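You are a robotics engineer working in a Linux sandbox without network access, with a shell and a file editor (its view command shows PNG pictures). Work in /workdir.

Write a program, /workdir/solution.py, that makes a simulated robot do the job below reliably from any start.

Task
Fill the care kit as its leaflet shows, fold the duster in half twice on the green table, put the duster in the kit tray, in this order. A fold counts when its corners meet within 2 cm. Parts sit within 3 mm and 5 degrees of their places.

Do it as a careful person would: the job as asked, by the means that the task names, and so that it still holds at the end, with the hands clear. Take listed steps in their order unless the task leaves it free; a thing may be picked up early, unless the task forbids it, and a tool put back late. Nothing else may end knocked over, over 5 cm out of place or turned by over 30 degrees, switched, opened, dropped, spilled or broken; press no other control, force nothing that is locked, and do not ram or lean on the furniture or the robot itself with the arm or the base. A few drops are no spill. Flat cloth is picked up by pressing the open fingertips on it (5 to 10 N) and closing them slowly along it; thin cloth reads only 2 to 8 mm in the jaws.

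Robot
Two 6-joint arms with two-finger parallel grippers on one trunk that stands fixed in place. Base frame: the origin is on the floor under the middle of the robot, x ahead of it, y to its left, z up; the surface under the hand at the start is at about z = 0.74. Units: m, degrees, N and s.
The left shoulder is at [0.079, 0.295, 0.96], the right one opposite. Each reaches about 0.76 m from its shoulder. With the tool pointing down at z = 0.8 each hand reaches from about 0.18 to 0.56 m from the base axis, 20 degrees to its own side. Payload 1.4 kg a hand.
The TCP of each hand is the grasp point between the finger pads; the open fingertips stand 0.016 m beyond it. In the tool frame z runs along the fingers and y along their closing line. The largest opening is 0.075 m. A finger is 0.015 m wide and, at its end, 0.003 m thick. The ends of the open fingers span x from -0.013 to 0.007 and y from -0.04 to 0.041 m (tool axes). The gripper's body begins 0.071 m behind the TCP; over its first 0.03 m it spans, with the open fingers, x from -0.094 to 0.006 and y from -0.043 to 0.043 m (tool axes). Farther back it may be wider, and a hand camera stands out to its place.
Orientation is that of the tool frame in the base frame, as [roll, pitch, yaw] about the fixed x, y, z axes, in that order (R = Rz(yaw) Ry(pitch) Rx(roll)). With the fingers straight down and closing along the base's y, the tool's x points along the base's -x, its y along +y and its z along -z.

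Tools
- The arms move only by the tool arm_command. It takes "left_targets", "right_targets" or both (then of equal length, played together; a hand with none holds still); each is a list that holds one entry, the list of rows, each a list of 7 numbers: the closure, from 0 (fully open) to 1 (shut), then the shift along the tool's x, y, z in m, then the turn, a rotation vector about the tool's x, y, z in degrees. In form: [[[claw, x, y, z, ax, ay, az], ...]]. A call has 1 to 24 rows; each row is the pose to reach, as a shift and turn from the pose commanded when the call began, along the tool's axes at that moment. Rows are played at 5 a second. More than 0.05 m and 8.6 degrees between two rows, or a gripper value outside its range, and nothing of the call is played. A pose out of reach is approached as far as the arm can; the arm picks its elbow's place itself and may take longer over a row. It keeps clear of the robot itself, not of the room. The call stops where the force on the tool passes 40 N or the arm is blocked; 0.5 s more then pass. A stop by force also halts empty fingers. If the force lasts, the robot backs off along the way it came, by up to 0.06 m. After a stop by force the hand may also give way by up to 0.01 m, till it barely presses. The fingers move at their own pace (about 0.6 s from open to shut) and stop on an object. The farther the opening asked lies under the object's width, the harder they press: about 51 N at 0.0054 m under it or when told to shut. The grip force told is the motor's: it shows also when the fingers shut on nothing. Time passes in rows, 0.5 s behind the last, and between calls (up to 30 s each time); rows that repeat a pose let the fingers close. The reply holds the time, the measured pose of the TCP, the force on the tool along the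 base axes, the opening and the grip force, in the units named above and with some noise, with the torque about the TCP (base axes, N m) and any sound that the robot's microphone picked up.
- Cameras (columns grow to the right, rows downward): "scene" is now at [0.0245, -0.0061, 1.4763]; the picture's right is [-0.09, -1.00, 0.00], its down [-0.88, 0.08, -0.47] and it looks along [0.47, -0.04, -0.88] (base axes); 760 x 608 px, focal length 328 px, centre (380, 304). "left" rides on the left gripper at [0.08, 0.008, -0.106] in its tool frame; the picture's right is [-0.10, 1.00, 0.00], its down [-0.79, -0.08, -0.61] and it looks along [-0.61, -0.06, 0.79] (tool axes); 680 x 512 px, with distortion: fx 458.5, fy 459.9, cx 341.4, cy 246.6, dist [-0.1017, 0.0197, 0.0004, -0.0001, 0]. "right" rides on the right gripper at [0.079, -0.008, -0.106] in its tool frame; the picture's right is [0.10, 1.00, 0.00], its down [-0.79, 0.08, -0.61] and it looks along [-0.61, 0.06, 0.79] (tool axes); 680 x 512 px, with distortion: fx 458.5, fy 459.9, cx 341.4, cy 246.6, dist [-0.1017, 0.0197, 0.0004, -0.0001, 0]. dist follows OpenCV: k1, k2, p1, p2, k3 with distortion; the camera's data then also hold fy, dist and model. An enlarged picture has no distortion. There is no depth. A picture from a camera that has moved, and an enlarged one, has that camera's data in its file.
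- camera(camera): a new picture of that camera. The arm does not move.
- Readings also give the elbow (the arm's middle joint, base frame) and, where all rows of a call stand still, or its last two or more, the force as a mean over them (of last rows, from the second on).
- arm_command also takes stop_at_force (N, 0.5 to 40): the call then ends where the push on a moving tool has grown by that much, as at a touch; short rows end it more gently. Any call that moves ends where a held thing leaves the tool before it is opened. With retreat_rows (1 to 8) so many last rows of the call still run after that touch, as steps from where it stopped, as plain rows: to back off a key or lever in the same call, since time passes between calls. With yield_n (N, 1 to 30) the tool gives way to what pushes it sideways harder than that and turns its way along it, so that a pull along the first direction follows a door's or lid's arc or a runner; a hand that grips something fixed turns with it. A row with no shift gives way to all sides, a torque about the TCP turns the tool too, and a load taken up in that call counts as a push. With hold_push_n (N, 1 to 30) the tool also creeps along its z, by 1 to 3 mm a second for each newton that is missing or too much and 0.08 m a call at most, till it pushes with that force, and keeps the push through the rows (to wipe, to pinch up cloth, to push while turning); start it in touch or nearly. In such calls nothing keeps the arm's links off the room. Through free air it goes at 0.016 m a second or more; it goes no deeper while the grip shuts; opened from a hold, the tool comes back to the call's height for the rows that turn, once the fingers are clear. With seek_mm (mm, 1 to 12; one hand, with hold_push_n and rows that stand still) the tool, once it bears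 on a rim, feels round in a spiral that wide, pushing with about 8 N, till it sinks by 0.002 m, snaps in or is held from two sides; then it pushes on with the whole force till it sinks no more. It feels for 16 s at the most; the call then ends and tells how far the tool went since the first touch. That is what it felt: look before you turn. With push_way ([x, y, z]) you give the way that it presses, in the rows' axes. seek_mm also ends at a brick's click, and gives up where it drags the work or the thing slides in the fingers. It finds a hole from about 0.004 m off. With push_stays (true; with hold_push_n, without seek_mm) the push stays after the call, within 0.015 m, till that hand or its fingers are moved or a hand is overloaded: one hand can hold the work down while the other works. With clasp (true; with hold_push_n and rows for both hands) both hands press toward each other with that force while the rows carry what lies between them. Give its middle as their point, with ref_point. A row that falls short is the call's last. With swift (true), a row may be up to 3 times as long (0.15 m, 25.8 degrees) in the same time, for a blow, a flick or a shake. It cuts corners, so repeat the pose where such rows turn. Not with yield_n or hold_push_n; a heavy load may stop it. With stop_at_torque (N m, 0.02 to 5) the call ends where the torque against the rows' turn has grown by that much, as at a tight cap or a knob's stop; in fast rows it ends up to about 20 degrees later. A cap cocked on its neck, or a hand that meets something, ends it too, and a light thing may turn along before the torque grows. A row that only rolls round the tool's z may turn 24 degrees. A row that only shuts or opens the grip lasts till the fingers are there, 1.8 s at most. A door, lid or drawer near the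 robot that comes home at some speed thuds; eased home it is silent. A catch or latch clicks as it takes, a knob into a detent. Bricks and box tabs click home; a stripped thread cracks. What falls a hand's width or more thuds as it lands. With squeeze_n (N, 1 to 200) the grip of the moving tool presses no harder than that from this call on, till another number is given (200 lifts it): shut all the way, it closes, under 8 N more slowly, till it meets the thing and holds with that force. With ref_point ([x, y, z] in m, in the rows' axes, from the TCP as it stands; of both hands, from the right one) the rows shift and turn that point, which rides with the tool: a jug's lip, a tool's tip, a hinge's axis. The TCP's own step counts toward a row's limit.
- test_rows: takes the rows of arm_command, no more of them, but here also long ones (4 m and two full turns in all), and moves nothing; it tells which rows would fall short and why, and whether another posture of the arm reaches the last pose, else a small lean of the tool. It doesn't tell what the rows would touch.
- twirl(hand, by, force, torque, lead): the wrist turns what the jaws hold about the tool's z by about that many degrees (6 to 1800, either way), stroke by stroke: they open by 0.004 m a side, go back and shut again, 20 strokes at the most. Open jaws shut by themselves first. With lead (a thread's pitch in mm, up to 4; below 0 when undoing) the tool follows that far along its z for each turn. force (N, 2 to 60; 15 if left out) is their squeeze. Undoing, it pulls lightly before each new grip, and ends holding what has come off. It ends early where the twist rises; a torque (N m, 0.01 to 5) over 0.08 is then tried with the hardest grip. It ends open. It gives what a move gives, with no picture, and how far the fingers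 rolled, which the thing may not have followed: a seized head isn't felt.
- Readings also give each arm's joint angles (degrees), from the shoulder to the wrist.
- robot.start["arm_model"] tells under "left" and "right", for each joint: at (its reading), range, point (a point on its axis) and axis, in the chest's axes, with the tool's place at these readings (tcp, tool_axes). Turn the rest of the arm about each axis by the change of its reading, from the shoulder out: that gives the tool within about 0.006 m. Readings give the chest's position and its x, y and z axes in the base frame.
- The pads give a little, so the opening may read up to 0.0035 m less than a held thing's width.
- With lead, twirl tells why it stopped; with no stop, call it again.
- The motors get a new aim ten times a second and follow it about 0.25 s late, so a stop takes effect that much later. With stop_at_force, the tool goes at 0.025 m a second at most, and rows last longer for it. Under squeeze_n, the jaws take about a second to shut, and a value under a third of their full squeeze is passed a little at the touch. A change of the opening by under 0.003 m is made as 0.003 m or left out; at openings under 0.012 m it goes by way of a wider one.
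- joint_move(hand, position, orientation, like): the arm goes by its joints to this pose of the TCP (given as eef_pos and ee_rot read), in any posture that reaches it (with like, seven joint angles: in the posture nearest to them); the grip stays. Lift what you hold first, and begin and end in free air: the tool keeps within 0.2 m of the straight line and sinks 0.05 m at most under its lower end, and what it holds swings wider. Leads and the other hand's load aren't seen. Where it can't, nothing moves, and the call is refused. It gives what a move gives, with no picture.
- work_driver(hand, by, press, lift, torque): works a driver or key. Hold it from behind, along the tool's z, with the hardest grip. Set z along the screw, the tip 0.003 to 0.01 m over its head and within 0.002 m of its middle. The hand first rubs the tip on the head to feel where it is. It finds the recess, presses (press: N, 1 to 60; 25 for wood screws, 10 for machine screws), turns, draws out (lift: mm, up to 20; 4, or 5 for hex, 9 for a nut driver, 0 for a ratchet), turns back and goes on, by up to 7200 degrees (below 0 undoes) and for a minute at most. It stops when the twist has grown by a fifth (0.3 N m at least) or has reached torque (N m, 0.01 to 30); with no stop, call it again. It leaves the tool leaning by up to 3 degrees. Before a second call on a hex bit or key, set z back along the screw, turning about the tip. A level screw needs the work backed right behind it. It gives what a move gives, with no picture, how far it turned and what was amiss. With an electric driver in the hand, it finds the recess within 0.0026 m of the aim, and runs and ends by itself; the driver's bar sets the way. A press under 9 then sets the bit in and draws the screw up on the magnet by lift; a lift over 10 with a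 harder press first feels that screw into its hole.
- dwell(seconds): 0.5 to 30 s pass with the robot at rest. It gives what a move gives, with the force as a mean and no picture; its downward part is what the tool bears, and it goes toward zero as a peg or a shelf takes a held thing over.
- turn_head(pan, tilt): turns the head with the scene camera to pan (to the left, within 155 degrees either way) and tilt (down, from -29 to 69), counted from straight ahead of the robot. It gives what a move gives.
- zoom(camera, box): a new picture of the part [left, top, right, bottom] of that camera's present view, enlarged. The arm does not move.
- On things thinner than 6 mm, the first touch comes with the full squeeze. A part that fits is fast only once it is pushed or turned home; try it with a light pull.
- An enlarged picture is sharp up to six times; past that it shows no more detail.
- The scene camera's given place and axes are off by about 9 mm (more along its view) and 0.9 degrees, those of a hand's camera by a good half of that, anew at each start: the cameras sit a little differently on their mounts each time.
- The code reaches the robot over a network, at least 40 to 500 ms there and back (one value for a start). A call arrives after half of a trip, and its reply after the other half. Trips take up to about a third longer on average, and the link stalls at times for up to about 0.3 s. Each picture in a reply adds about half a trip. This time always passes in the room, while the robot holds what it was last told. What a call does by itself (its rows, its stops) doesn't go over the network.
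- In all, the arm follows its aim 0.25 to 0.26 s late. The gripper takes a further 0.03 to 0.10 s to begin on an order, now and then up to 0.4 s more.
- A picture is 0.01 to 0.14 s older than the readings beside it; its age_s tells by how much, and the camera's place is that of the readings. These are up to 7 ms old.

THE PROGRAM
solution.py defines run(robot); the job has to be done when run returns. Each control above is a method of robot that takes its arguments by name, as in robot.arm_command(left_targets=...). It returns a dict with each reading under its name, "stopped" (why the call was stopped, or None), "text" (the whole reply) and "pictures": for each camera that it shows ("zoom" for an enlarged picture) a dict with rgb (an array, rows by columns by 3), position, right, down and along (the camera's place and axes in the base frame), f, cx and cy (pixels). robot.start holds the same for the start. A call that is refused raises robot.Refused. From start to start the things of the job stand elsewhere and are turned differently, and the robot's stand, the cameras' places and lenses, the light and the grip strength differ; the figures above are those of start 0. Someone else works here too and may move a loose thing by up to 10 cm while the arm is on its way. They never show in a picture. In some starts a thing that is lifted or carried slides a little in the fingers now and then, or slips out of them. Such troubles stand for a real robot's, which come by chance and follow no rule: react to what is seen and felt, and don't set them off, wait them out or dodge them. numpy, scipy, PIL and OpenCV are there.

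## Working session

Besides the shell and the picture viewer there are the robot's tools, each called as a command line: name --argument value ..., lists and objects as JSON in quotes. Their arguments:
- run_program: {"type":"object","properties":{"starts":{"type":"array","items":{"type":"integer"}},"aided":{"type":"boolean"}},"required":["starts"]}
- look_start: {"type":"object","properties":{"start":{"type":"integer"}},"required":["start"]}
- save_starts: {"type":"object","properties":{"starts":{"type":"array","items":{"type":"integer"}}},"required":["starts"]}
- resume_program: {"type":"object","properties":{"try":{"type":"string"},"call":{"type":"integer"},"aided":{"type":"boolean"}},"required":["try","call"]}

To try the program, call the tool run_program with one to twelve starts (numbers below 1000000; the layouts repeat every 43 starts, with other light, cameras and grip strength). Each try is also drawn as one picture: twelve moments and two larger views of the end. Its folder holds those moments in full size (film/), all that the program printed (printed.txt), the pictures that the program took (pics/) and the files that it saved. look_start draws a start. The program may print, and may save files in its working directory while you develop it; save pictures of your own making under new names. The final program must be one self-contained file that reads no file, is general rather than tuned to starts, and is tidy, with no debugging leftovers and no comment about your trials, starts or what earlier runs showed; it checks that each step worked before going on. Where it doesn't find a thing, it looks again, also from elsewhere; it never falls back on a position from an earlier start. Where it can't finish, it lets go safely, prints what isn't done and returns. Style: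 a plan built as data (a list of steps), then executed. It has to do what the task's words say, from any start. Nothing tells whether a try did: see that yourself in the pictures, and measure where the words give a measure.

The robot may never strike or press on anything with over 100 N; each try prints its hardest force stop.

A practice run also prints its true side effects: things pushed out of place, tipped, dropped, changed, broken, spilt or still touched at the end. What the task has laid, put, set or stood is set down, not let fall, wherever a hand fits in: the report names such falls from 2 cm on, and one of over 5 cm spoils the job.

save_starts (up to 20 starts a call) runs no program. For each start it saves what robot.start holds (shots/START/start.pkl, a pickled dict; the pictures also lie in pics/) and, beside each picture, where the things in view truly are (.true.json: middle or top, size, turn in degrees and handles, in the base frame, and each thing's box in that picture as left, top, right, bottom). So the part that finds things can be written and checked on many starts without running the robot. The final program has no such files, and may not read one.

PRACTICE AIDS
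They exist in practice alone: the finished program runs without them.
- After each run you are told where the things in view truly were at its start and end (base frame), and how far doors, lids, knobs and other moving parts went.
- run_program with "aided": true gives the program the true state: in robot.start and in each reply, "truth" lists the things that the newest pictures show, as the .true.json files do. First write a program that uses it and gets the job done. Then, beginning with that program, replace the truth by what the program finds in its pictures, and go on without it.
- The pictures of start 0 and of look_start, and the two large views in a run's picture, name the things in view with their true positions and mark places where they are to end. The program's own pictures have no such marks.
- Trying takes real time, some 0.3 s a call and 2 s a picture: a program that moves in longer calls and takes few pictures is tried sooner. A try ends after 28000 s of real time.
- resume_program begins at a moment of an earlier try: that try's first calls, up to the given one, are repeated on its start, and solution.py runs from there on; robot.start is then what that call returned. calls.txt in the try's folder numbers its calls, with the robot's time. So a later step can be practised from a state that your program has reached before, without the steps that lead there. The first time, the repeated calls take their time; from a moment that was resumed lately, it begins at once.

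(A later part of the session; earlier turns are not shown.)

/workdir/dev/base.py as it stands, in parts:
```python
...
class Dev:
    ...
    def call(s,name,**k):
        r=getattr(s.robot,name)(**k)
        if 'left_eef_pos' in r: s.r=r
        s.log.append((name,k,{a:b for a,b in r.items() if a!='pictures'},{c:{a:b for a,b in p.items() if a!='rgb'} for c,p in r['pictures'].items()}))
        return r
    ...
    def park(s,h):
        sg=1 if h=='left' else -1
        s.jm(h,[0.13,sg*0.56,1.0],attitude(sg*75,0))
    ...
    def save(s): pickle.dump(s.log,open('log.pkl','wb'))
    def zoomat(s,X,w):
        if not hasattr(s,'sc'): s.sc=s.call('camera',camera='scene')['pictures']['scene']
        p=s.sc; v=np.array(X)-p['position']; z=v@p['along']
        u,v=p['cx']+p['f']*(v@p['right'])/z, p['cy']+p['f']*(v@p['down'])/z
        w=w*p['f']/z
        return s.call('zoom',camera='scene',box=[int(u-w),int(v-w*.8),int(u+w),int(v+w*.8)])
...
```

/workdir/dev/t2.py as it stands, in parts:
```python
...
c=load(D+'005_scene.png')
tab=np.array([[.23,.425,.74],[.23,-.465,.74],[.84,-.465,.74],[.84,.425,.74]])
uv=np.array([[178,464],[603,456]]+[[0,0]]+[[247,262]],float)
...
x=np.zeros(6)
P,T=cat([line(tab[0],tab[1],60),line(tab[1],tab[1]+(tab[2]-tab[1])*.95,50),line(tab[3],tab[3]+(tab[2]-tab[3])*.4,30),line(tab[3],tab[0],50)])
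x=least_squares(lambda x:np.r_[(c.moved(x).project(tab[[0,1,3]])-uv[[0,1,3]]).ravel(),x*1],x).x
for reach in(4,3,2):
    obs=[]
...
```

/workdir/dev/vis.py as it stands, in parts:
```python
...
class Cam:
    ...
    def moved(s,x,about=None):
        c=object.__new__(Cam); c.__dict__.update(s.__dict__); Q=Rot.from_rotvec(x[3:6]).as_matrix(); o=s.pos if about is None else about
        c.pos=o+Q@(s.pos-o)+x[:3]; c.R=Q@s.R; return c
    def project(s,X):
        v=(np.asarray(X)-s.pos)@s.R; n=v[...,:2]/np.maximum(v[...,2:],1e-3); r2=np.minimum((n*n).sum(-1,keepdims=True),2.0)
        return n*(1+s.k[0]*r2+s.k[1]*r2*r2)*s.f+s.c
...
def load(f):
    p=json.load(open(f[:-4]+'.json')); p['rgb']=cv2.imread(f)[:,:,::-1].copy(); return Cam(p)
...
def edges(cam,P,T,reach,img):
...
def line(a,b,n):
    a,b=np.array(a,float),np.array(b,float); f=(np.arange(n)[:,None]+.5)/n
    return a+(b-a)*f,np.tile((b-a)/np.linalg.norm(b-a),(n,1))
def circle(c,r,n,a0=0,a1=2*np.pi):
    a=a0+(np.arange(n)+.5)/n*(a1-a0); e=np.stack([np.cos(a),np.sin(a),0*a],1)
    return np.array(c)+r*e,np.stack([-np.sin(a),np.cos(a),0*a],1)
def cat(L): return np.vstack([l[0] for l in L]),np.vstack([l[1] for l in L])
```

```bash
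cd /workdir; python3 - <<'E'
import re
s=open('dev/t2.py').read()
s=s.replace("np.r_[(c.moved(x).project(tab[[0,1,3]])-uv[[0,1,3]]).ravel(),x*1]","np.r_[(c.moved(x).project(tab[[0,1,3]])-uv[[0,1,3]]).ravel(),x[:3]/.005,x[3:]/.01]")
s=s.replace("for reach in(4,3,2):","print(x, c.moved(x).project(tab),c.project(tab))\nfor reach in(4,3,2):")
s+='''
ims=[]
for k in (c,z0):
    im=k.rgb[:,:,::-1].copy()
    for u in k.moved(x).project(P): cv2.circle(im,tuple(np.round(u).astype(int)),1,(0,0,255),-1)
    ims.append(im)
cv2.imwrite('/workdir/pics/m.png',np.hstack(ims))
'''
open('dev/t2.py','w').write(s)
E
python3 dev/t2.py
```

```text
[ 0.0053  0.0015 -0.013   0.0058  0.0081 -0.0146] [[178.1397 463.9173]
 [601.9734 456.0906]
 [519.1794 258.4509]
 [248.1833 262.5351]] [[180.3832 462.6427]
 [597.9164 462.1371]
 [519.4106 264.9372]
 [251.9443 265.1479]]
[ 11.6266  10.7466 -16.6607] [-0.1782  0.7129 -1.0253] 0.34101419153144635
[ 11.577   12.2055 -17.1319] [-0.2489  0.6967 -1.05  ] 0.407310982371621
[ 11.6613  11.4423 -16.8748] [-0.2121  0.7103 -1.0409] 0.3525940801022649
farL [array([0.1591, 0.1223]), array([0.1561, 0.1233])]
farR [array([ 0.1611, -0.1127]), array([ 0.1581, -0.1105])]
nearL [array([0.0758, 0.1204]), array([0.0733, 0.1213])]
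nearR [array([ 0.0791, -0.1125]), array([ 0.0766, -0.1102])]
h1l [array([0.1175, 0.1166]), array([0.1147, 0.1176])]
h1r [array([0.1127, 0.0576]), array([0.11  , 0.0589])]
h1t [array([0.1459, 0.085 ]), array([0.143 , 0.0862])]
h1b [array([0.0867, 0.0893]), array([0.0841, 0.0905])]
h2l [array([0.118 , 0.0467]), array([0.1152, 0.0481])]
h2r [array([0.1146, 0.0082]), array([0.1119, 0.0098])]
h3l [array([ 0.1193, -0.0024]), array([ 0.1166, -0.0007])]
h3r [array([ 0.1142, -0.0468]), array([ 0.1115, -0.0448])]
h4l [array([ 0.1191, -0.053 ]), array([ 0.1163, -0.0511])]
h4r [array([ 0.1159, -0.0761]), array([ 0.1132, -0.0741])]
h5l [array([ 0.1191, -0.0825]), array([ 0.1163, -0.0804])]
h5r [array([ 0.116 , -0.1065]), array([ 0.1132, -0.1042])]
```

View /workdir/pics/m.png

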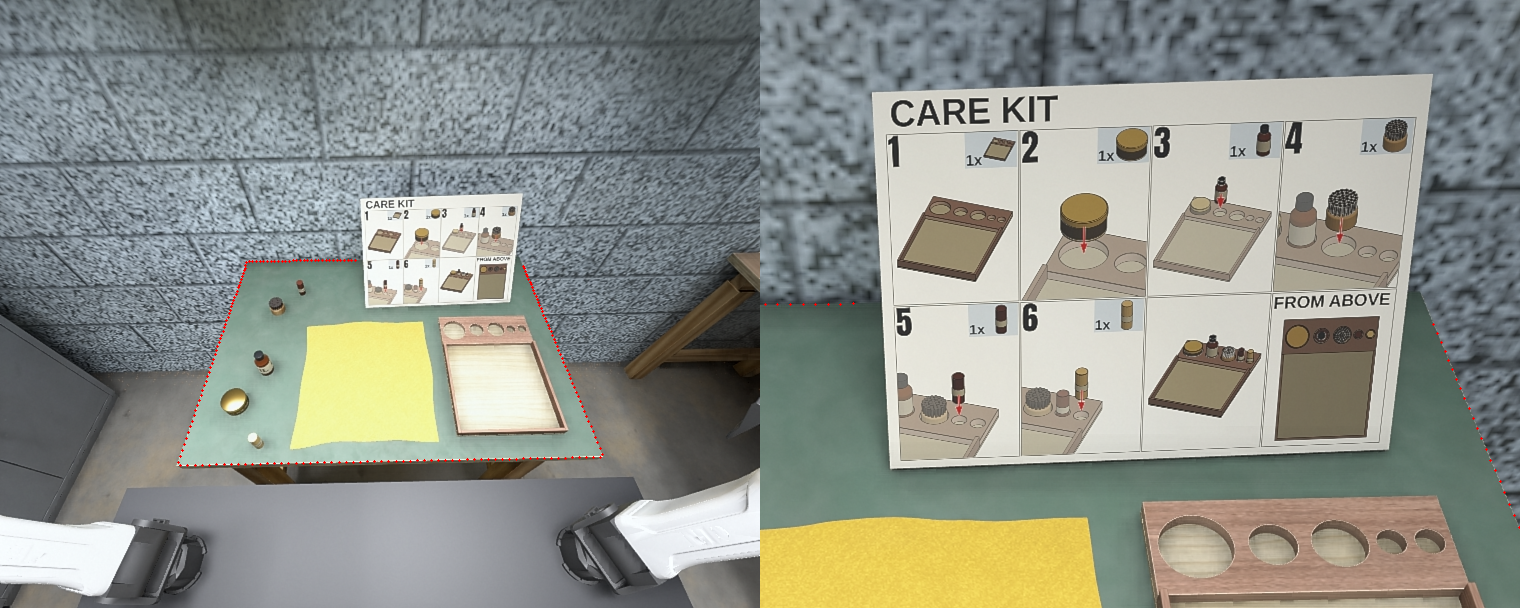

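```bash
cd /workdir; cat > dev/e4.py <<'E'
def run(robot):
    d=Dev(robot)
    d.park('right'); d.park('left'); d.call('turn_head',pan=0,tilt=54)
    r=d.call('camera',camera='scene'); d.sc=r['pictures']['scene']
    T=r['truth']; tab=[t for t in T if t['name']=='green table'][0]['top']; tr=[t for t in T if t['name']=='kit tray' and 'top' in t][0]['top']
    for dx,dy in((-.16,.25),(-.16,-.25),(.16,.25),(.16,-.25)):
        d.zoomat([tab[0]+dx,tab[1]+dy,.74],0.29)
    d.zoomat([tr[0]+.07,tr[1],.76],0.19)
    d.zoomat([tab[0]+.17,tab[1]-.2,.86],0.25)
    for t in T:
        if t['name'] in('polish tin','oil bottle','buffing brush','filler stick'): d.zoomat(t['centre'],0.13)
    d.save()
E
cat dev/base.py dev/e4.py > solution.py
```

```text
(no output)
```

run_program --starts '[1,2,5,11,13,16,20,27,31,36,39,42]' --aided true

```text
start 1: the program ran to its end; ended at 7 s after 15 calls; force stops 0; side effects: none; picture: runs/010_start1/film.png
truly, at the start (base frame, m): polish tin middle [0.694, 0.239, 0.755], turned 79.0 degrees; oil bottle middle [0.355, 0.224, 0.779], turned 74.0 degrees; buffing brush middle [0.427, 0.22, 0.759], turned 0.0 degrees; filler stick middle [0.423, 0.29, 0.765], turned 12.0 degrees; filler stick middle [0.315, 0.274, 0.765], turned -44.0 degrees; duster middle [0.499, -0.004, 0.74], its own corners [[0.328, 0.159, 0.741], [0.338, -0.164, 0.741], [0.661, -0.16, 0.741], [0.651, 0.162, 0.741]], 100% lying open; green table top [0.585, -0.07, 0.74], turned -90.0 degrees; kit tray top [0.439, -0.336, 0.745], turned -90.0 degrees; kit tray middle [0.48, -0.336, 0.753], turned -90.0 degrees
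truly, at the end (base frame, m): polish tin middle [0.694, 0.239, 0.755], turned 79.0 degrees; oil bottle middle [0.355, 0.224, 0.779], turned 74.0 degrees; buffing brush middle [0.427, 0.22, 0.759], turned 0.0 degrees; filler stick middle [0.423, 0.29, 0.765], turned 12.0 degrees; filler stick middle [0.315, 0.274, 0.765], turned -44.0 degrees; duster middle [0.499, -0.004, 0.74], its own corners [[0.328, 0.159, 0.741], [0.338, -0.164, 0.741], [0.661, -0.16, 0.741], [0.651, 0.162, 0.741]], 100% lying open; green table top [0.585, -0.07, 0.74], turned -90.0 degrees; kit tray top [0.439, -0.336, 0.745], turned -90.0 degrees

start 2: the program ran to its end; ended at 8 s after 15 calls; force stops 0; side effects: none; picture: runs/010_start2/film.png
truly, at the start (base frame, m): polish tin middle [0.441, 0.38, 0.755], turned 18.0 degrees; oil bottle middle [0.636, 0.302, 0.779], turned -23.0 degrees; buffing brush middle [0.573, 0.366, 0.759], turned -178.0 degrees; filler stick middle [0.32, 0.346, 0.765], turned -75.0 degrees; filler stick middle [0.449, 0.474, 0.765], turned 100.0 degrees; duster middle [0.413, 0.119, 0.74], its own corners [[0.24, 0.28, 0.741], [0.255, -0.043, 0.741], [0.578, -0.035, 0.741], [0.563, 0.288, 0.741]], 100% lying open; green table top [0.535, 0.08, 0.74], turned -90.0 degrees; kit tray top [0.389, -0.186, 0.745], turned -90.0 degrees; kit tray middle [0.43, -0.186, 0.753], turned -90.0 degrees
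truly, at the end (base frame, m): polish tin middle [0.441, 0.38, 0.755], turned 18.0 degrees; oil bottle middle [0.636, 0.302, 0.779], turned -23.0 degrees; buffing brush middle [0.573, 0.366, 0.759], turned -178.0 degrees; filler stick middle [0.32, 0.346, 0.765], turned -75.0 degrees; filler stick middle [0.449, 0.474, 0.765], turned 100.0 degrees; duster middle [0.413, 0.119, 0.74], its own corners [[0.24, 0.28, 0.741], [0.255, -0.043, 0.741], [0.578, -0.035, 0.741], [0.563, 0.288, 0.741]], 100% lying open; green table top [0.535, 0.08, 0.74], turned -90.0 degrees; kit tray top [0.389, -0.186, 0.745], turned -90.0 degrees

start 5: the program ran to its end; ended at 6 s after 15 calls; force stops 0; side effects: none; picture: runs/010_start5/film.png
truly, at the start (base frame, m): polish tin middle [0.406, 0.334, 0.755], turned 29.0 degrees; oil bottle middle [0.355, 0.238, 0.779], turned -70.0 degrees; buffing brush middle [0.59, 0.336, 0.759], turned -144.0 degrees; filler stick middle [0.502, 0.237, 0.765], turned 102.0 degrees; filler stick middle [0.717, 0.093, 0.765], turned -97.0 degrees; duster middle [0.474, 0.029, 0.74], its own corners [[0.291, 0.18, 0.741], [0.324, -0.142, 0.741], [0.646, -0.116, 0.741], [0.613, 0.206, 0.741]], 100% lying open; green table top [0.585, -0.02, 0.74], turned -90.0 degrees; kit tray top [0.439, -0.286, 0.745], turned -90.0 degrees; kit tray middle [0.48, -0.286, 0.753], turned -90.0 degrees
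truly, at the end (base frame, m): polish tin middle [0.406, 0.334, 0.755], turned 29.0 degrees; oil bottle middle [0.355, 0.238, 0.779], turned -70.0 degrees; buffing brush middle [0.59, 0.336, 0.759], turned -144.0 degrees; filler stick middle [0.502, 0.237, 0.765], turned 102.0 degrees; filler stick middle [0.717, 0.093, 0.765], turned -97.0 degrees; duster middle [0.474, 0.029, 0.74], its own corners [[0.291, 0.18, 0.741], [0.324, -0.142, 0.741], [0.646, -0.116, 0.741], [0.613, 0.206, 0.741]], 100% lying open; green table top [0.585, -0.02, 0.74], turned -90.0 degrees; kit tray top [0.439, -0.286, 0.745], turned -90.0 degrees

start 11: the program ran to its end; ended at 8 s after 15 calls; force stops 0; side effects: none; picture: runs/010_start11/film.png
truly, at the start (base frame, m): polish tin middle [0.354, 0.162, 0.755], turned -110.0 degrees; oil bottle middle [0.483, 0.226, 0.779], turned -18.0 degrees; buffing brush middle [0.65, 0.237, 0.759], turned -38.0 degrees; filler stick middle [0.592, 0.128, 0.765], turned 153.0 degrees; filler stick middle [0.503, 0.136, 0.765], turned -172.0 degrees; duster middle [0.488, -0.079, 0.74], its own corners [[0.325, 0.092, 0.741], [0.32, -0.232, 0.741], [0.643, -0.243, 0.741], [0.648, 0.08, 0.741]], 100% lying open; green table top [0.585, -0.12, 0.74], turned -90.0 degrees; kit tray top [0.439, -0.386, 0.745], turned -90.0 degrees; kit tray middle [0.48, -0.386, 0.753], turned -90.0 degrees
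truly, at the end (base frame, m): polish tin middle [0.354, 0.162, 0.755], turned -110.0 degrees; oil bottle middle [0.483, 0.226, 0.779], turned -18.0 degrees; buffing brush middle [0.65, 0.237, 0.759], turned -38.0 degrees; filler stick middle [0.592, 0.128, 0.765], turned 153.0 degrees; filler stick middle [0.503, 0.136, 0.765], turned -172.0 degrees; duster middle [0.488, -0.079, 0.74], its own corners [[0.325, 0.092, 0.741], [0.32, -0.232, 0.741], [0.643, -0.243, 0.741], [0.648, 0.08, 0.741]], 100% lying open; green table top [0.585, -0.12, 0.74], turned -90.0 degrees; kit tray top [0.439, -0.386, 0.745], turned -90.0 degrees

start 13: the program ran to its end; ended at 6 s after 15 calls; force stops 0; side effects: none; picture: runs/010_start13/film.png
truly, at the start (base frame, m): polish tin middle [0.687, 0.237, 0.755], turned 100.0 degrees; oil bottle middle [0.324, 0.461, 0.779], turned -175.0 degrees; buffing brush middle [0.734, 0.371, 0.759], turned 39.0 degrees; filler stick middle [0.371, 0.393, 0.765], turned -31.0 degrees; filler stick middle [0.468, 0.434, 0.765], turned 166.0 degrees; duster middle [0.467, 0.133, 0.74], its own corners [[0.299, 0.299, 0.741], [0.303, -0.024, 0.741], [0.626, -0.026, 0.741], [0.622, 0.297, 0.741]], 100% lying open; green table top [0.585, 0.08, 0.74], turned -90.0 degrees; kit tray top [0.439, -0.186, 0.745], turned -90.0 degrees; kit tray middle [0.48, -0.186, 0.753], turned -90.0 degrees
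truly, at the end (base frame, m): polish tin middle [0.687, 0.237, 0.755], turned 100.0 degrees; oil bottle middle [0.324, 0.461, 0.779], turned -175.0 degrees; buffing brush middle [0.734, 0.371, 0.759], turned 39.0 degrees; filler stick middle [0.371, 0.393, 0.765], turned -31.0 degrees; filler stick middle [0.468, 0.434, 0.765], turned 166.0 degrees; duster middle [0.467, 0.133, 0.74], its own corners [[0.299, 0.299, 0.741], [0.303, -0.024, 0.741], [0.626, -0.026, 0.741], [0.622, 0.297, 0.741]], 100% lying open; green table top [0.585, 0.08, 0.74], turned -90.0 degrees; kit tray top [0.439, -0.186, 0.745], turned -90.0 degrees

start 16: the program ran to its end; ended at 11 s after 15 calls; force stops 0; side effects: none; picture: runs/010_start16/film.png
truly, at the start (base frame, m): polish tin middle [0.394, 0.354, 0.755], turned -149.0 degrees; oil bottle middle [0.559, 0.301, 0.779], turned -73.0 degrees; buffing brush middle [0.585, 0.22, 0.759], turned 54.0 degrees; filler stick middle [0.23, 0.373, 0.765], turned -14.0 degrees; filler stick middle [0.336, 0.285, 0.765], turned -47.0 degrees; duster middle [0.4, 0.08, 0.74], its own corners [[0.229, 0.242, 0.741], [0.24, -0.081, 0.741], [0.563, -0.076, 0.741], [0.552, 0.247, 0.741]], 100% lying open; green table top [0.485, 0.03, 0.74], turned -90.0 degrees; kit tray top [0.339, -0.236, 0.745], turned -90.0 degrees; kit tray middle [0.38, -0.236, 0.753], turned -90.0 degrees; care kit leaflet middle [0.679, -0.117, 0.873], turned -88.0 degrees
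truly, at the end (base frame, m): polish tin middle [0.394, 0.354, 0.755], turned -149.0 degrees; oil bottle middle [0.559, 0.301, 0.779], turned -73.0 degrees; buffing brush middle [0.585, 0.22, 0.759], turned 54.0 degrees; filler stick middle [0.23, 0.373, 0.765], turned -14.0 degrees; filler stick middle [0.336, 0.285, 0.765], turned -47.0 degrees; duster middle [0.4, 0.08, 0.74], its own corners [[0.229, 0.242, 0.741], [0.24, -0.081, 0.741], [0.563, -0.076, 0.741], [0.552, 0.247, 0.741]], 100% lying open; green table top [0.485, 0.03, 0.74], turned -90.0 degrees; kit tray top [0.339, -0.236, 0.745], turned -90.0 degrees

start 20: the program ran to its end; ended at 14 s after 15 calls; force stops 0; side effects: none; picture: runs/010_start20/film.png
truly, at the start (base frame, m): polish tin middle [0.699, 0.158, 0.755], turned 107.0 degrees; oil bottle middle [0.356, 0.321, 0.779], turned -22.0 degrees; buffing brush middle [0.277, 0.382, 0.759], turned -9.0 degrees; filler stick middle [0.501, 0.25, 0.765], turned -168.0 degrees; filler stick middle [0.353, 0.246, 0.765], turned -26.0 degrees; duster middle [0.42, 0.011, 0.74], its own corners [[0.242, 0.168, 0.741], [0.265, -0.155, 0.741], [0.587, -0.139, 0.741], [0.565, 0.183, 0.741]], 100% lying open; green table top [0.535, -0.02, 0.74], turned -90.0 degrees; kit tray top [0.389, -0.286, 0.745], turned -90.0 degrees; kit tray middle [0.43, -0.286, 0.753], turned -90.0 degrees
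truly, at the end (base frame, m): polish tin middle [0.699, 0.158, 0.755], turned 107.0 degrees; oil bottle middle [0.356, 0.321, 0.779], turned -22.0 degrees; buffing brush middle [0.277, 0.382, 0.759], turned -9.0 degrees; filler stick middle [0.501, 0.25, 0.765], turned -168.0 degrees; filler stick middle [0.353, 0.246, 0.765], turned -26.0 degrees; duster middle [0.42, 0.011, 0.74], its own corners [[0.242, 0.168, 0.741], [0.265, -0.155, 0.741], [0.587, -0.139, 0.741], [0.565, 0.183, 0.741]], 100% lying open; green table top [0.535, -0.02, 0.74], turned -90.0 degrees; kit tray top [0.389, -0.286, 0.745], turned -90.0 degrees

start 27: the program ran to its end; ended at 7 s after 15 calls; force stops 0; side effects: none; picture: runs/010_start27/film.png
truly, at the start (base frame, m): polish tin middle [0.417, 0.148, 0.755], turned -64.0 degrees; oil bottle middle [0.382, 0.221, 0.779], turned 175.0 degrees; buffing brush middle [0.72, 0.247, 0.759], turned 121.0 degrees; filler stick middle [0.648, 0.2, 0.765], turned -154.0 degrees; filler stick middle [0.585, 0.283, 0.765], turned 63.0 degrees; duster middle [0.459, -0.087, 0.74], its own corners [[0.286, 0.073, 0.741], [0.301, -0.25, 0.741], [0.624, -0.241, 0.741], [0.608, 0.082, 0.741]], 100% lying open; green table top [0.585, -0.12, 0.74], turned -90.0 degrees; kit tray top [0.439, -0.386, 0.745], turned -90.0 degrees; kit tray middle [0.48, -0.386, 0.753], turned -90.0 degrees
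truly, at the end (base frame, m): polish tin middle [0.417, 0.148, 0.755], turned -64.0 degrees; oil bottle middle [0.382, 0.221, 0.779], turned 175.0 degrees; buffing brush middle [0.72, 0.247, 0.759], turned 121.0 degrees; filler stick middle [0.648, 0.2, 0.765], turned -154.0 degrees; filler stick middle [0.585, 0.283, 0.765], turned 63.0 degrees; duster middle [0.459, -0.087, 0.74], its own corners [[0.286, 0.073, 0.741], [0.301, -0.25, 0.741], [0.624, -0.241, 0.741], [0.608, 0.082, 0.741]], 100% lying open; green table top [0.585, -0.12, 0.74], turned -90.0 degrees; kit tray top [0.439, -0.386, 0.745], turned -90.0 degrees

start 31: the program ran to its end; ended at 14 s after 15 calls; force stops 0; side effects: none; picture: runs/010_start31/film.png
truly, at the start (base frame, m): polish tin middle [0.35, 0.232, 0.755], turned -59.0 degrees; oil bottle middle [0.384, 0.315, 0.779], turned 124.0 degrees; buffing brush middle [0.717, 0.148, 0.759], turned -103.0 degrees; filler stick middle [0.429, 0.2, 0.765], turned -105.0 degrees; filler stick middle [0.493, 0.174, 0.765], turned -91.0 degrees; duster middle [0.47, -0.03, 0.74], its own corners [[0.306, 0.14, 0.741], [0.303, -0.184, 0.741], [0.626, -0.192, 0.741], [0.629, 0.13, 0.741]], 100% lying open; green table top [0.585, -0.07, 0.74], turned -90.0 degrees; kit tray top [0.439, -0.336, 0.745], turned -90.0 degrees; kit tray middle [0.48, -0.336, 0.753], turned -90.0 degrees
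truly, at the end (base frame, m): polish tin middle [0.35, 0.232, 0.755], turned -59.0 degrees; oil bottle middle [0.384, 0.315, 0.779], turned 124.0 degrees; buffing brush middle [0.717, 0.148, 0.759], turned -103.0 degrees; filler stick middle [0.429, 0.2, 0.765], turned -105.0 degrees; filler stick middle [0.493, 0.174, 0.765], turned -91.0 degrees; duster middle [0.47, -0.03, 0.74], its own corners [[0.306, 0.14, 0.741], [0.303, -0.184, 0.741], [0.626, -0.192, 0.741], [0.629, 0.13, 0.741]], 100% lying open; green table top [0.585, -0.07, 0.74], turned -90.0 degrees; kit tray top [0.439, -0.336, 0.745], turned -90.0 degrees

start 36: the program ran to its end; ended at 8 s after 15 calls; force stops 0; side effects: none; picture: runs/010_start36/film.png
truly, at the start (base frame, m): polish tin middle [0.373, 0.275, 0.755], turned 90.0 degrees; oil bottle middle [0.728, 0.324, 0.779], turned 166.0 degrees; buffing brush middle [0.527, 0.333, 0.759], turned -171.0 degrees; filler stick middle [0.316, 0.436, 0.765], turned -1.0 degrees; filler stick middle [0.585, 0.311, 0.765], turned -43.0 degrees; duster middle [0.497, 0.062, 0.74], its own corners [[0.319, 0.218, 0.741], [0.342, -0.104, 0.741], [0.664, -0.088, 0.741], [0.642, 0.234, 0.741]], 100% lying open; green table top [0.585, 0.03, 0.74], turned -90.0 degrees; kit tray top [0.439, -0.236, 0.745], turned -90.0 degrees; kit tray middle [0.48, -0.236, 0.753], turned -90.0 degrees
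truly, at the end (base frame, m): polish tin middle [0.373, 0.275, 0.755], turned 90.0 degrees; oil bottle middle [0.728, 0.324, 0.779], turned 166.0 degrees; buffing brush middle [0.527, 0.333, 0.759], turned -171.0 degrees; filler stick middle [0.316, 0.436, 0.765], turned -1.0 degrees; filler stick middle [0.585, 0.311, 0.765], turned -43.0 degrees; duster middle [0.497, 0.062, 0.74], its own corners [[0.319, 0.218, 0.741], [0.342, -0.104, 0.741], [0.664, -0.088, 0.741], [0.642, 0.234, 0.741]], 100% lying open; green table top [0.585, 0.03, 0.74], turned -90.0 degrees; kit tray top [0.439, -0.236, 0.745], turned -90.0 degrees

start 39: the program ran to its end; ended at 10 s after 15 calls; force stops 0; side effects: none; picture: runs/010_start39/film.png
truly, at the start (base frame, m): polish tin middle [0.41, 0.44, 0.755], turned -102.0 degrees; oil bottle middle [0.488, 0.456, 0.779], turned 140.0 degrees; buffing brush middle [0.712, 0.416, 0.759], turned 30.0 degrees; filler stick middle [0.548, 0.319, 0.765], turned 172.0 degrees; filler stick middle [0.423, 0.338, 0.765], turned 144.0 degrees; duster middle [0.503, 0.123, 0.74], its own corners [[0.32, 0.272, 0.741], [0.354, -0.049, 0.741], [0.676, -0.021, 0.744], [0.641, 0.301, 0.741]], 100% lying open; green table top [0.585, 0.08, 0.74], turned -90.0 degrees; kit tray top [0.439, -0.186, 0.745], turned -90.0 degrees; kit tray middle [0.48, -0.186, 0.753], turned -90.0 degrees
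truly, at the end (base frame, m): polish tin middle [0.41, 0.44, 0.755], turned -102.0 degrees; oil bottle middle [0.488, 0.456, 0.779], turned 140.0 degrees; buffing brush middle [0.712, 0.416, 0.759], turned 30.0 degrees; filler stick middle [0.548, 0.319, 0.765], turned 172.0 degrees; filler stick middle [0.423, 0.338, 0.765], turned 144.0 degrees; duster middle [0.503, 0.123, 0.74], its own corners [[0.32, 0.272, 0.741], [0.354, -0.049, 0.741], [0.676, -0.021, 0.744], [0.641, 0.301, 0.741]], 100% lying open; green table top [0.585, 0.08, 0.74], turned -90.0 degrees; kit tray top [0.439, -0.186, 0.745], turned -90.0 degrees

start 42: the program ran to its end; ended at 10 s after 15 calls; force stops 0; side effects: none; picture: runs/010_start42/film.png
truly, at the start (base frame, m): polish tin middle [0.5, 0.431, 0.755], turned -86.0 degrees; oil bottle middle [0.38, 0.442, 0.779], turned -64.0 degrees; buffing brush middle [0.495, 0.345, 0.759], turned 79.0 degrees; filler stick middle [0.392, 0.381, 0.765], turned 72.0 degrees; filler stick middle [0.755, 0.374, 0.765], turned 83.0 degrees; duster middle [0.528, 0.115, 0.74], its own corners [[0.358, 0.279, 0.741], [0.366, -0.044, 0.741], [0.689, -0.042, 0.741], [0.681, 0.281, 0.741]], 100% lying open; green table top [0.635, 0.08, 0.74], turned -90.0 degrees; kit tray top [0.489, -0.186, 0.745], turned -90.0 degrees; kit tray middle [0.53, -0.186, 0.753], turned -90.0 degrees
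truly, at the end (base frame, m): polish tin middle [0.5, 0.431, 0.755], turned -86.0 degrees; oil bottle middle [0.38, 0.442, 0.779], turned -64.0 degrees; buffing brush middle [0.495, 0.345, 0.759], turned 79.0 degrees; filler stick middle [0.392, 0.381, 0.765], turned 72.0 degrees; filler stick middle [0.755, 0.374, 0.765], turned 83.0 degrees; duster middle [0.528, 0.115, 0.74], its own corners [[0.358, 0.279, 0.741], [0.366, -0.044, 0.741], [0.689, -0.042, 0.741], [0.681, 0.281, 0.741]], 100% lying open; green table top [0.635, 0.08, 0.74], turned -90.0 degrees; kit tray top [0.489, -0.186, 0.745], turned -90.0 degrees
```

```bash
cd /workdir; ls -l --time-style=full-iso runs/*/printed.txt | tail -12 | cut -c30-
```

```text
 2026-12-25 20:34:33.103733504 +0000 runs/010_start1/printed.txt
 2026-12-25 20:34:36.366485849 +0000 runs/010_start11/printed.txt
 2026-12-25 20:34:36.516229910 +0000 runs/010_start13/printed.txt
 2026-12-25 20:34:35.100912235 +0000 runs/010_start16/printed.txt
 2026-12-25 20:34:10.108333914 +0000 runs/010_start2/printed.txt
 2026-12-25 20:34:09.918869416 +0000 runs/010_start20/printed.txt
 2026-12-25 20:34:10.451151754 +0000 runs/010_start27/printed.txt
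 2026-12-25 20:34:11.229532497 +0000 runs/010_start31/printed.txt
 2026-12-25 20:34:10.247482586 +0000 runs/010_start36/printed.txt
 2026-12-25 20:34:10.621232867 +0000 runs/010_start39/printed.txt
 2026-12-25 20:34:36.195906819 +0000 runs/010_start42/printed.txt
 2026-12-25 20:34:37.644327933 +0000 runs/010_start5/printed.txt
```

```bash
cd /workdir; cat >> dev/vis.py <<'E'
import glob,pickle
def survey(s,run='010'):
    D=f'/workdir/runs/{run}_start{s}/'
    fs=sorted(glob.glob(D+'pics/*.png'))[3:]
    cams=[load(f) for f in fs]
    for c in cams: c.c=c.c-0.5
    log=pickle.load(open(D+'log.pkl','rb'))
    T=[l[2]['truth'] for l in log if l[0]=='camera'][0]
    return cams,T
SURV=[1,2,5,11,13,16,20,27,31,36,39,42]
E
cat > dev/t3.py <<'E'
import sys; sys.path.insert(0,'/workdir/dev')
from vis import *
c,T=survey(5)
ims=[k.rgb[:,:,::-1] for k in c]
a=ims[5]
crop=cv2.resize(a[130:380,60:760],None,fx=2.2,fy=2.2,interpolation=cv2.INTER_CUBIC)
parts=np.hstack([cv2.resize(i[304-125:304+125,380-102:380+103],None,fx=1.5,fy=1.5,interpolation=cv2.INTER_CUBIC) for i in ims[7:12]])
t=np.hstack([cv2.resize(ims[1][400:608,0:300],None,fx=2.5,fy=2.5,interpolation=cv2.INTER_CUBIC),cv2.resize(ims[2][350:558,460:760],None,fx=2.5,fy=2.5,interpolation=cv2.INTER_CUBIC)])
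W=1500
cv2.imwrite('/workdir/pics/m.png',np.vstack([crop[:,:W],parts[:,:W],t[:,:W]]))
E
python3 dev/t3.py
```

```text
(no output)
```

View /workdir/pics/m.png

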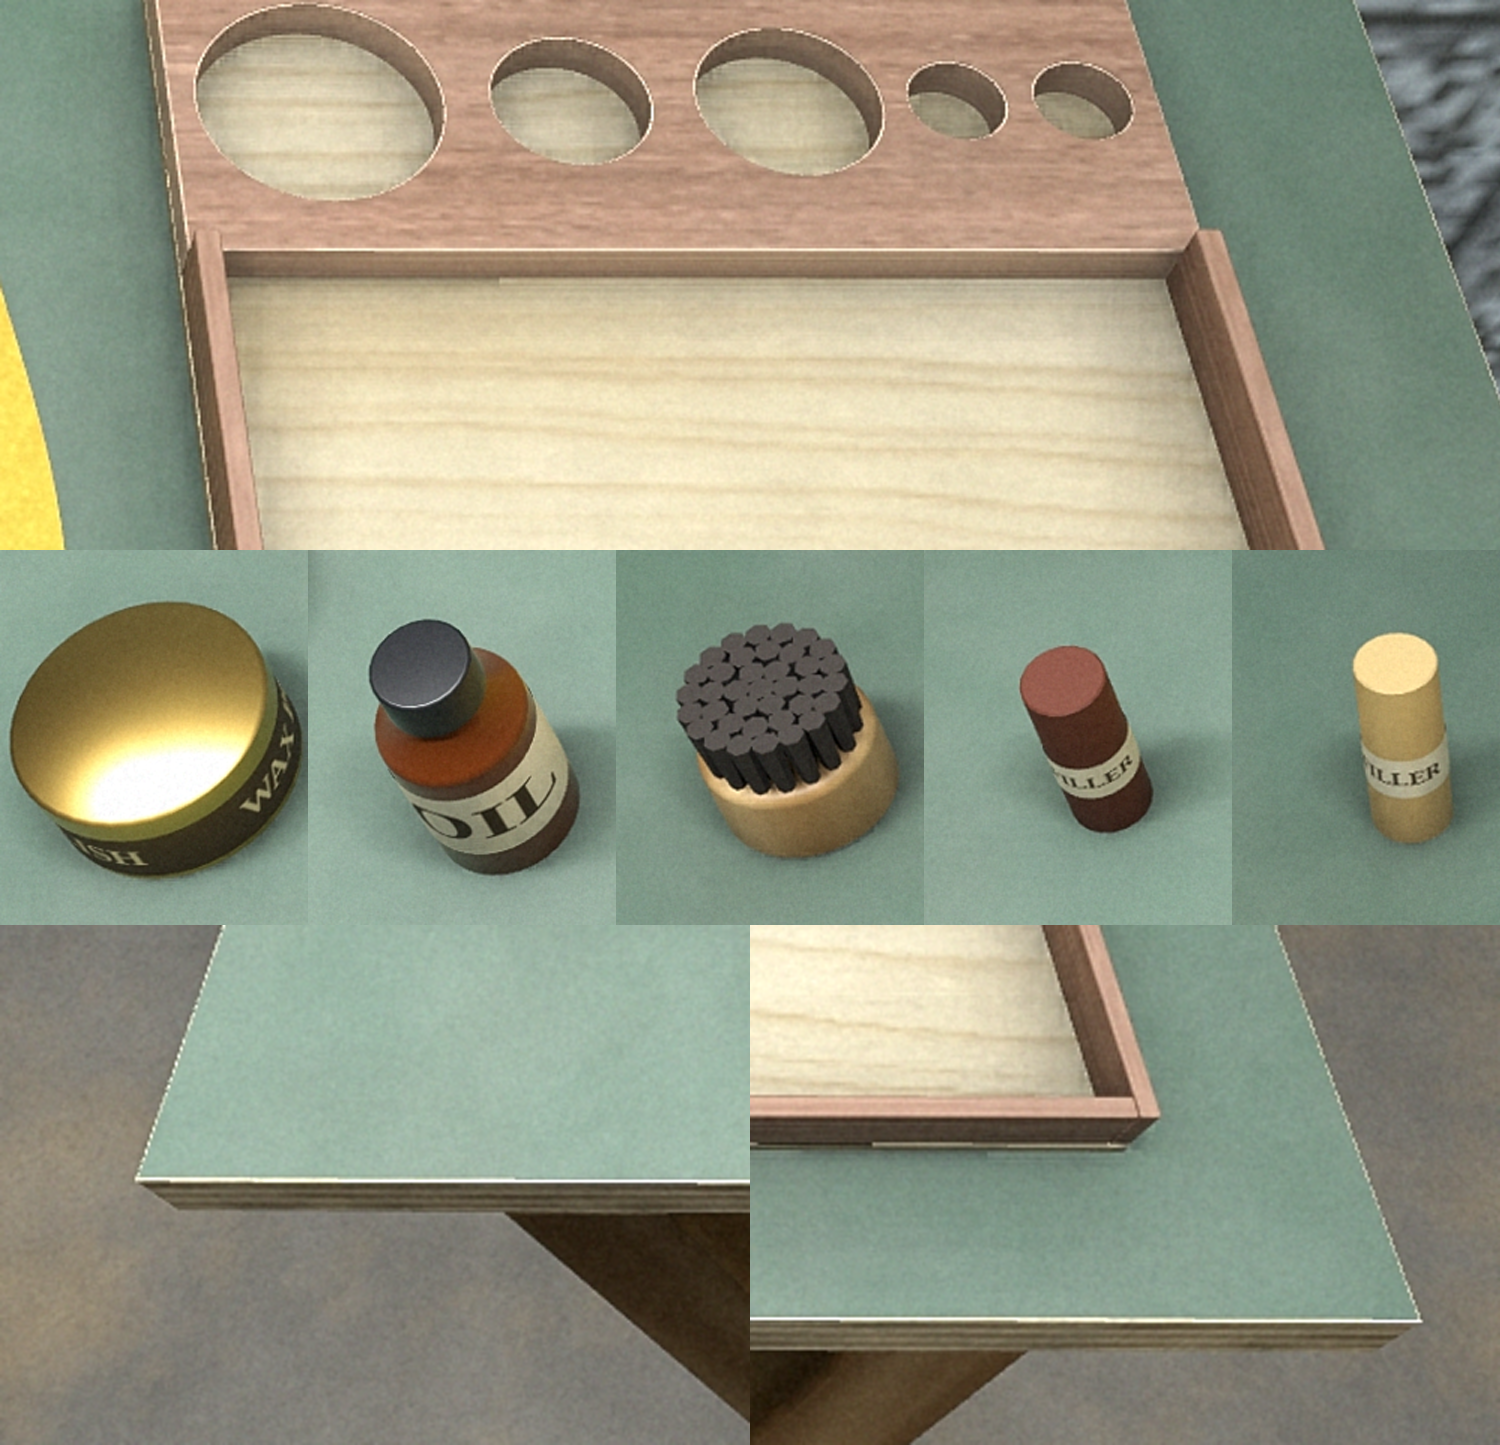

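```bash
cd /workdir; cat > dev/t4.py <<'E'
import sys; sys.path.insert(0,'/workdir/dev')
from vis import *
def green(rgb):
    f=cv2.GaussianBlur(rgb.astype(np.float32),(0,0),.9)+8
    return (300*np.log(f[...,1]/f[...,0]*np.minimum(1,1.15*f[...,1]/f[...,2]/1.3)))[...,None]
def tabmodel(t,g):
    a,b=g[0]/2,g[1]/2; C=np.array(t)+np.array([[-a,b,0],[-a,-b,0],[a,-b,0],[a,b,0]])
    return cat([line(C[0],C[1],60),line(C[1],C[1]+(C[2]-C[1])*.7,40),line(C[3],C[3]+(C[2]-C[3])*.35,30),line(C[3],C[0],50)])
def traymodel(t,g):
    zb,x0,x1,hw,hx=g[2:7]; o=np.array([t[0]+.041,t[1],0])
    L=[line([x1,hw,zb],[x1,-hw,zb],30),line([x0+.01,-hw,zb],[x1,-hw,zb],12),line([x0,hw-.01,zb],[x0,-hw+.01,zb],30),line([-.15,-.118,.766],[.06,-.118,.766],20)]
    for i in range(5): L.append(circle([hx,g[7+i],zb],g[12+i],36))
    P,T=cat(L); return P+o,T
g=np.array([.61,.89,.759,.076,.158,.118,.114,.0825,.0235,-.028,-.068,-.098,.03,.019,.022,.0115,.0115])
data=[]
for s in SURV:
    cams,T=survey(s); tab=[t for t in T if t['name']=='green table'][0]['top']; tr=[t for t in T if t['name']=='kit tray' and 'top' in t][0]['top']
    x=np.zeros(6); G=[green(k.rgb) for k in cams[:5]]
    P,Tn=tabmodel(tab,g)
    for reach,use in((12,[0]),(8,[0]),(4,[0]),(6,[1,2,3,4]),(3,[1,2,3,4])):
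        obs=[]
        for i in use:
            e,n,ok=edges(cams[i].moved(x),P,Tn,reach,G[i]); obs.append((cams[i],P[ok],e[ok],n[ok]))
        r=least_squares(lambda x:np.concatenate([((k.moved(x).project(p)-e)*n).sum(1) for k,p,e,n in obs]+[x[:3]/.01,x[3:]/.02]),x,loss='cauchy',f_scale=reach/4); x=r.x
    print(s,x[:3]*1e3,np.degrees(x[3:]),np.median(np.abs(r.fun)))
    data.append([cams,tab,tr,x,G,cv2.GaussianBlur(cams[5].rgb.astype(np.float32),(0,0),.7)])
for reach in (9,6,4,2.5,2):
    obs=[]
    for j,(cams,tab,tr,x,G,I) in enumerate(data):
        P,Tn=tabmodel(tab,g)
        for i in (1,2,3,4):
            e,n,ok=edges(cams[i].moved(x),P,Tn,3,G[i]); obs.append((j,cams[i],0,ok,e[ok],n[ok]))
        P,Tn=traymodel(tr,g); e,n,ok=edges(cams[5].moved(x),P,Tn,reach,I); obs.append((j,cams[5],1,ok,e[ok],n[ok]))
    def f(v):
        g=v[:17]; out=[]; M=[(tabmodel(d[1],g)[0],traymodel(d[2],g)[0]) for d in data]
        for j,k,m,ok,e,n in obs: out.append(((k.moved(v[17+6*j:23+6*j]).project(M[j][m][ok])-e)*n).sum(1))
        X=v[17:].reshape(-1,6)
        return np.concatenate(out+[(X[:,:3]/.01).ravel(),(X[:,3:]/.02).ravel()])
    r=least_squares(f,np.r_[g,np.concatenate([d[3] for d in data])],loss='cauchy',f_scale=reach/4,x_scale=1e-3,max_nfev=8); g=r.x[:17]
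    for j,d in enumerate(data): d[3]=r.x[17+6*j:23+6*j]
    print(g,np.median(np.abs(r.fun)))
for s,d in zip(SURV,data): print(s,d[3][:3]*1e3,np.degrees(d[3][3:]))
pickle.dump({s:d[3] for s,d in zip(SURV,data)},open('/workdir/dev/camx.pkl','wb'))
d=data[2]; im=cv2.resize(d[0][5].rgb[:,:,::-1],None,fx=2,fy=2)
for u in d[0][5].moved(d[3]).project(traymodel(d[2],g)[0]): cv2.circle(im,tuple(np.round(u*2+.5).astype(int)),1,(255,0,0),-1)
cv2.imwrite('/workdir/pics/m.png',im[100:600])
E
time python3 dev/t4.py
```

```text
1 [7.6902 2.3038 1.6519] [-0.3745 -0.5431 -0.5264] 0.3019004164804293
2 [  5.8474   5.962  -14.5294] [-0.6248 -0.1975  0.0488] 0.31132875916199004
5 [ 10.7465   0.3168 -11.5597] [0.0673 0.0754 0.3668] 0.23377505445883548
11 [  5.7695  11.7351 -11.6791] [-0.8032  0.3671  0.4071] 0.3328891864887224
13 [ 18.0542   9.8298 -10.9111] [-1.0532 -0.1772  0.793 ] 0.45253352423875437
16 [-10.0522 -26.0838 -18.9132] [ 1.2607 -0.2221  0.582 ] 0.32741846973598604
20 [  1.9766 102.1384  20.7536] [-5.7877  0.7189 -1.335 ] 0.5371180086324308
27 [ 0.0413  0.0664 -4.2547] [-0.1363  0.3971 -1.2893] 0.2705298873493012
31 [ 15.2243  -0.4281 -15.8299] [-0.0075  0.0769 -0.0505] 0.2543308600643245
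36 [ 5.5939 19.4681  2.6646] [-1.519   0.1331  0.2721] 0.35151994697277034
39 [ 13.0855   4.5838 -12.1979] [-0.2477  0.4193 -0.3031] 0.3249394339264116
42 [ 6.2776 -0.4819 -0.2468] [-0.2754 -0.2888  0.2621] 0.3677575024746792
[ 0.6107  0.8902  0.7562  0.0732  0.1599  0.1169  0.1161  0.0849  0.0254 -0.0263 -0.0662 -0.0961  0.0291  0.0185  0.0215  0.0109  0.0109] 0.4784982613125375
[ 0.6122  0.8906  0.7555  0.0718  0.1594  0.1149  0.1155  0.0842  0.0246 -0.0271 -0.0669 -0.0968  0.0292  0.0187  0.0217  0.0112  0.0112] 0.31236059052148435
[ 0.6141  0.8909  0.7557  0.0703  0.1579  0.1152  0.114   0.0833  0.0238 -0.0277 -0.0674 -0.0972  0.0291  0.0187  0.0216  0.0111  0.0112] 0.25869331278130214
[ 0.6142  0.8912  0.7558  0.0701  0.1578  0.1154  0.1138  0.0832  0.0237 -0.0279 -0.0676 -0.0973  0.0291  0.0187  0.0216  0.0111  0.0112] 0.23176786346906034
[ 0.614   0.8914  0.7557  0.0702  0.1578  0.1155  0.1139  0.0832  0.0237 -0.0279 -0.0676 -0.0974  0.0291  0.0187  0.0216  0.0111  0.0112] 0.210856694149796
1 [ 2.5824 -6.2771  3.1798] [ 0.1039 -0.6376 -0.5047]
2 [  2.3421  -1.282  -15.1929] [-0.2161 -0.2931  0.0562]
5 [  7.2858  -6.2078 -11.1524] [ 0.403  -0.0227  0.4401]
11 [ 2.2568  4.8914 -8.922 ] [-0.4082  0.3417  0.4307]
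13 [ 13.6331   3.1645 -11.987 ] [-0.6805 -0.3272  0.7869]
16 [-14.835  -34.5968 -20.7133] [ 1.6899 -0.4599  0.6972]
20 [-1.7262 97.1504 19.3722] [-5.4499  0.5815 -1.2495]
27 [-4.2714 -4.1673 -3.3718] [ 0.0907  0.2554 -1.2438]
31 [ 11.4545  -5.6629 -15.0952] [ 0.2685 -0.04    0.0103]
36 [3.9727 2.2441 2.5759] [-0.6575  0.1836  0.4519]
39 [  8.8754   0.0241 -13.1222] [-0.011   0.2448 -0.2784]
42 [ 1.0887 -8.144  -1.7283] [ 0.1455 -0.444   0.2714]
real	0m17.691s
user	0m22.738s
sys	0m0.377s
```

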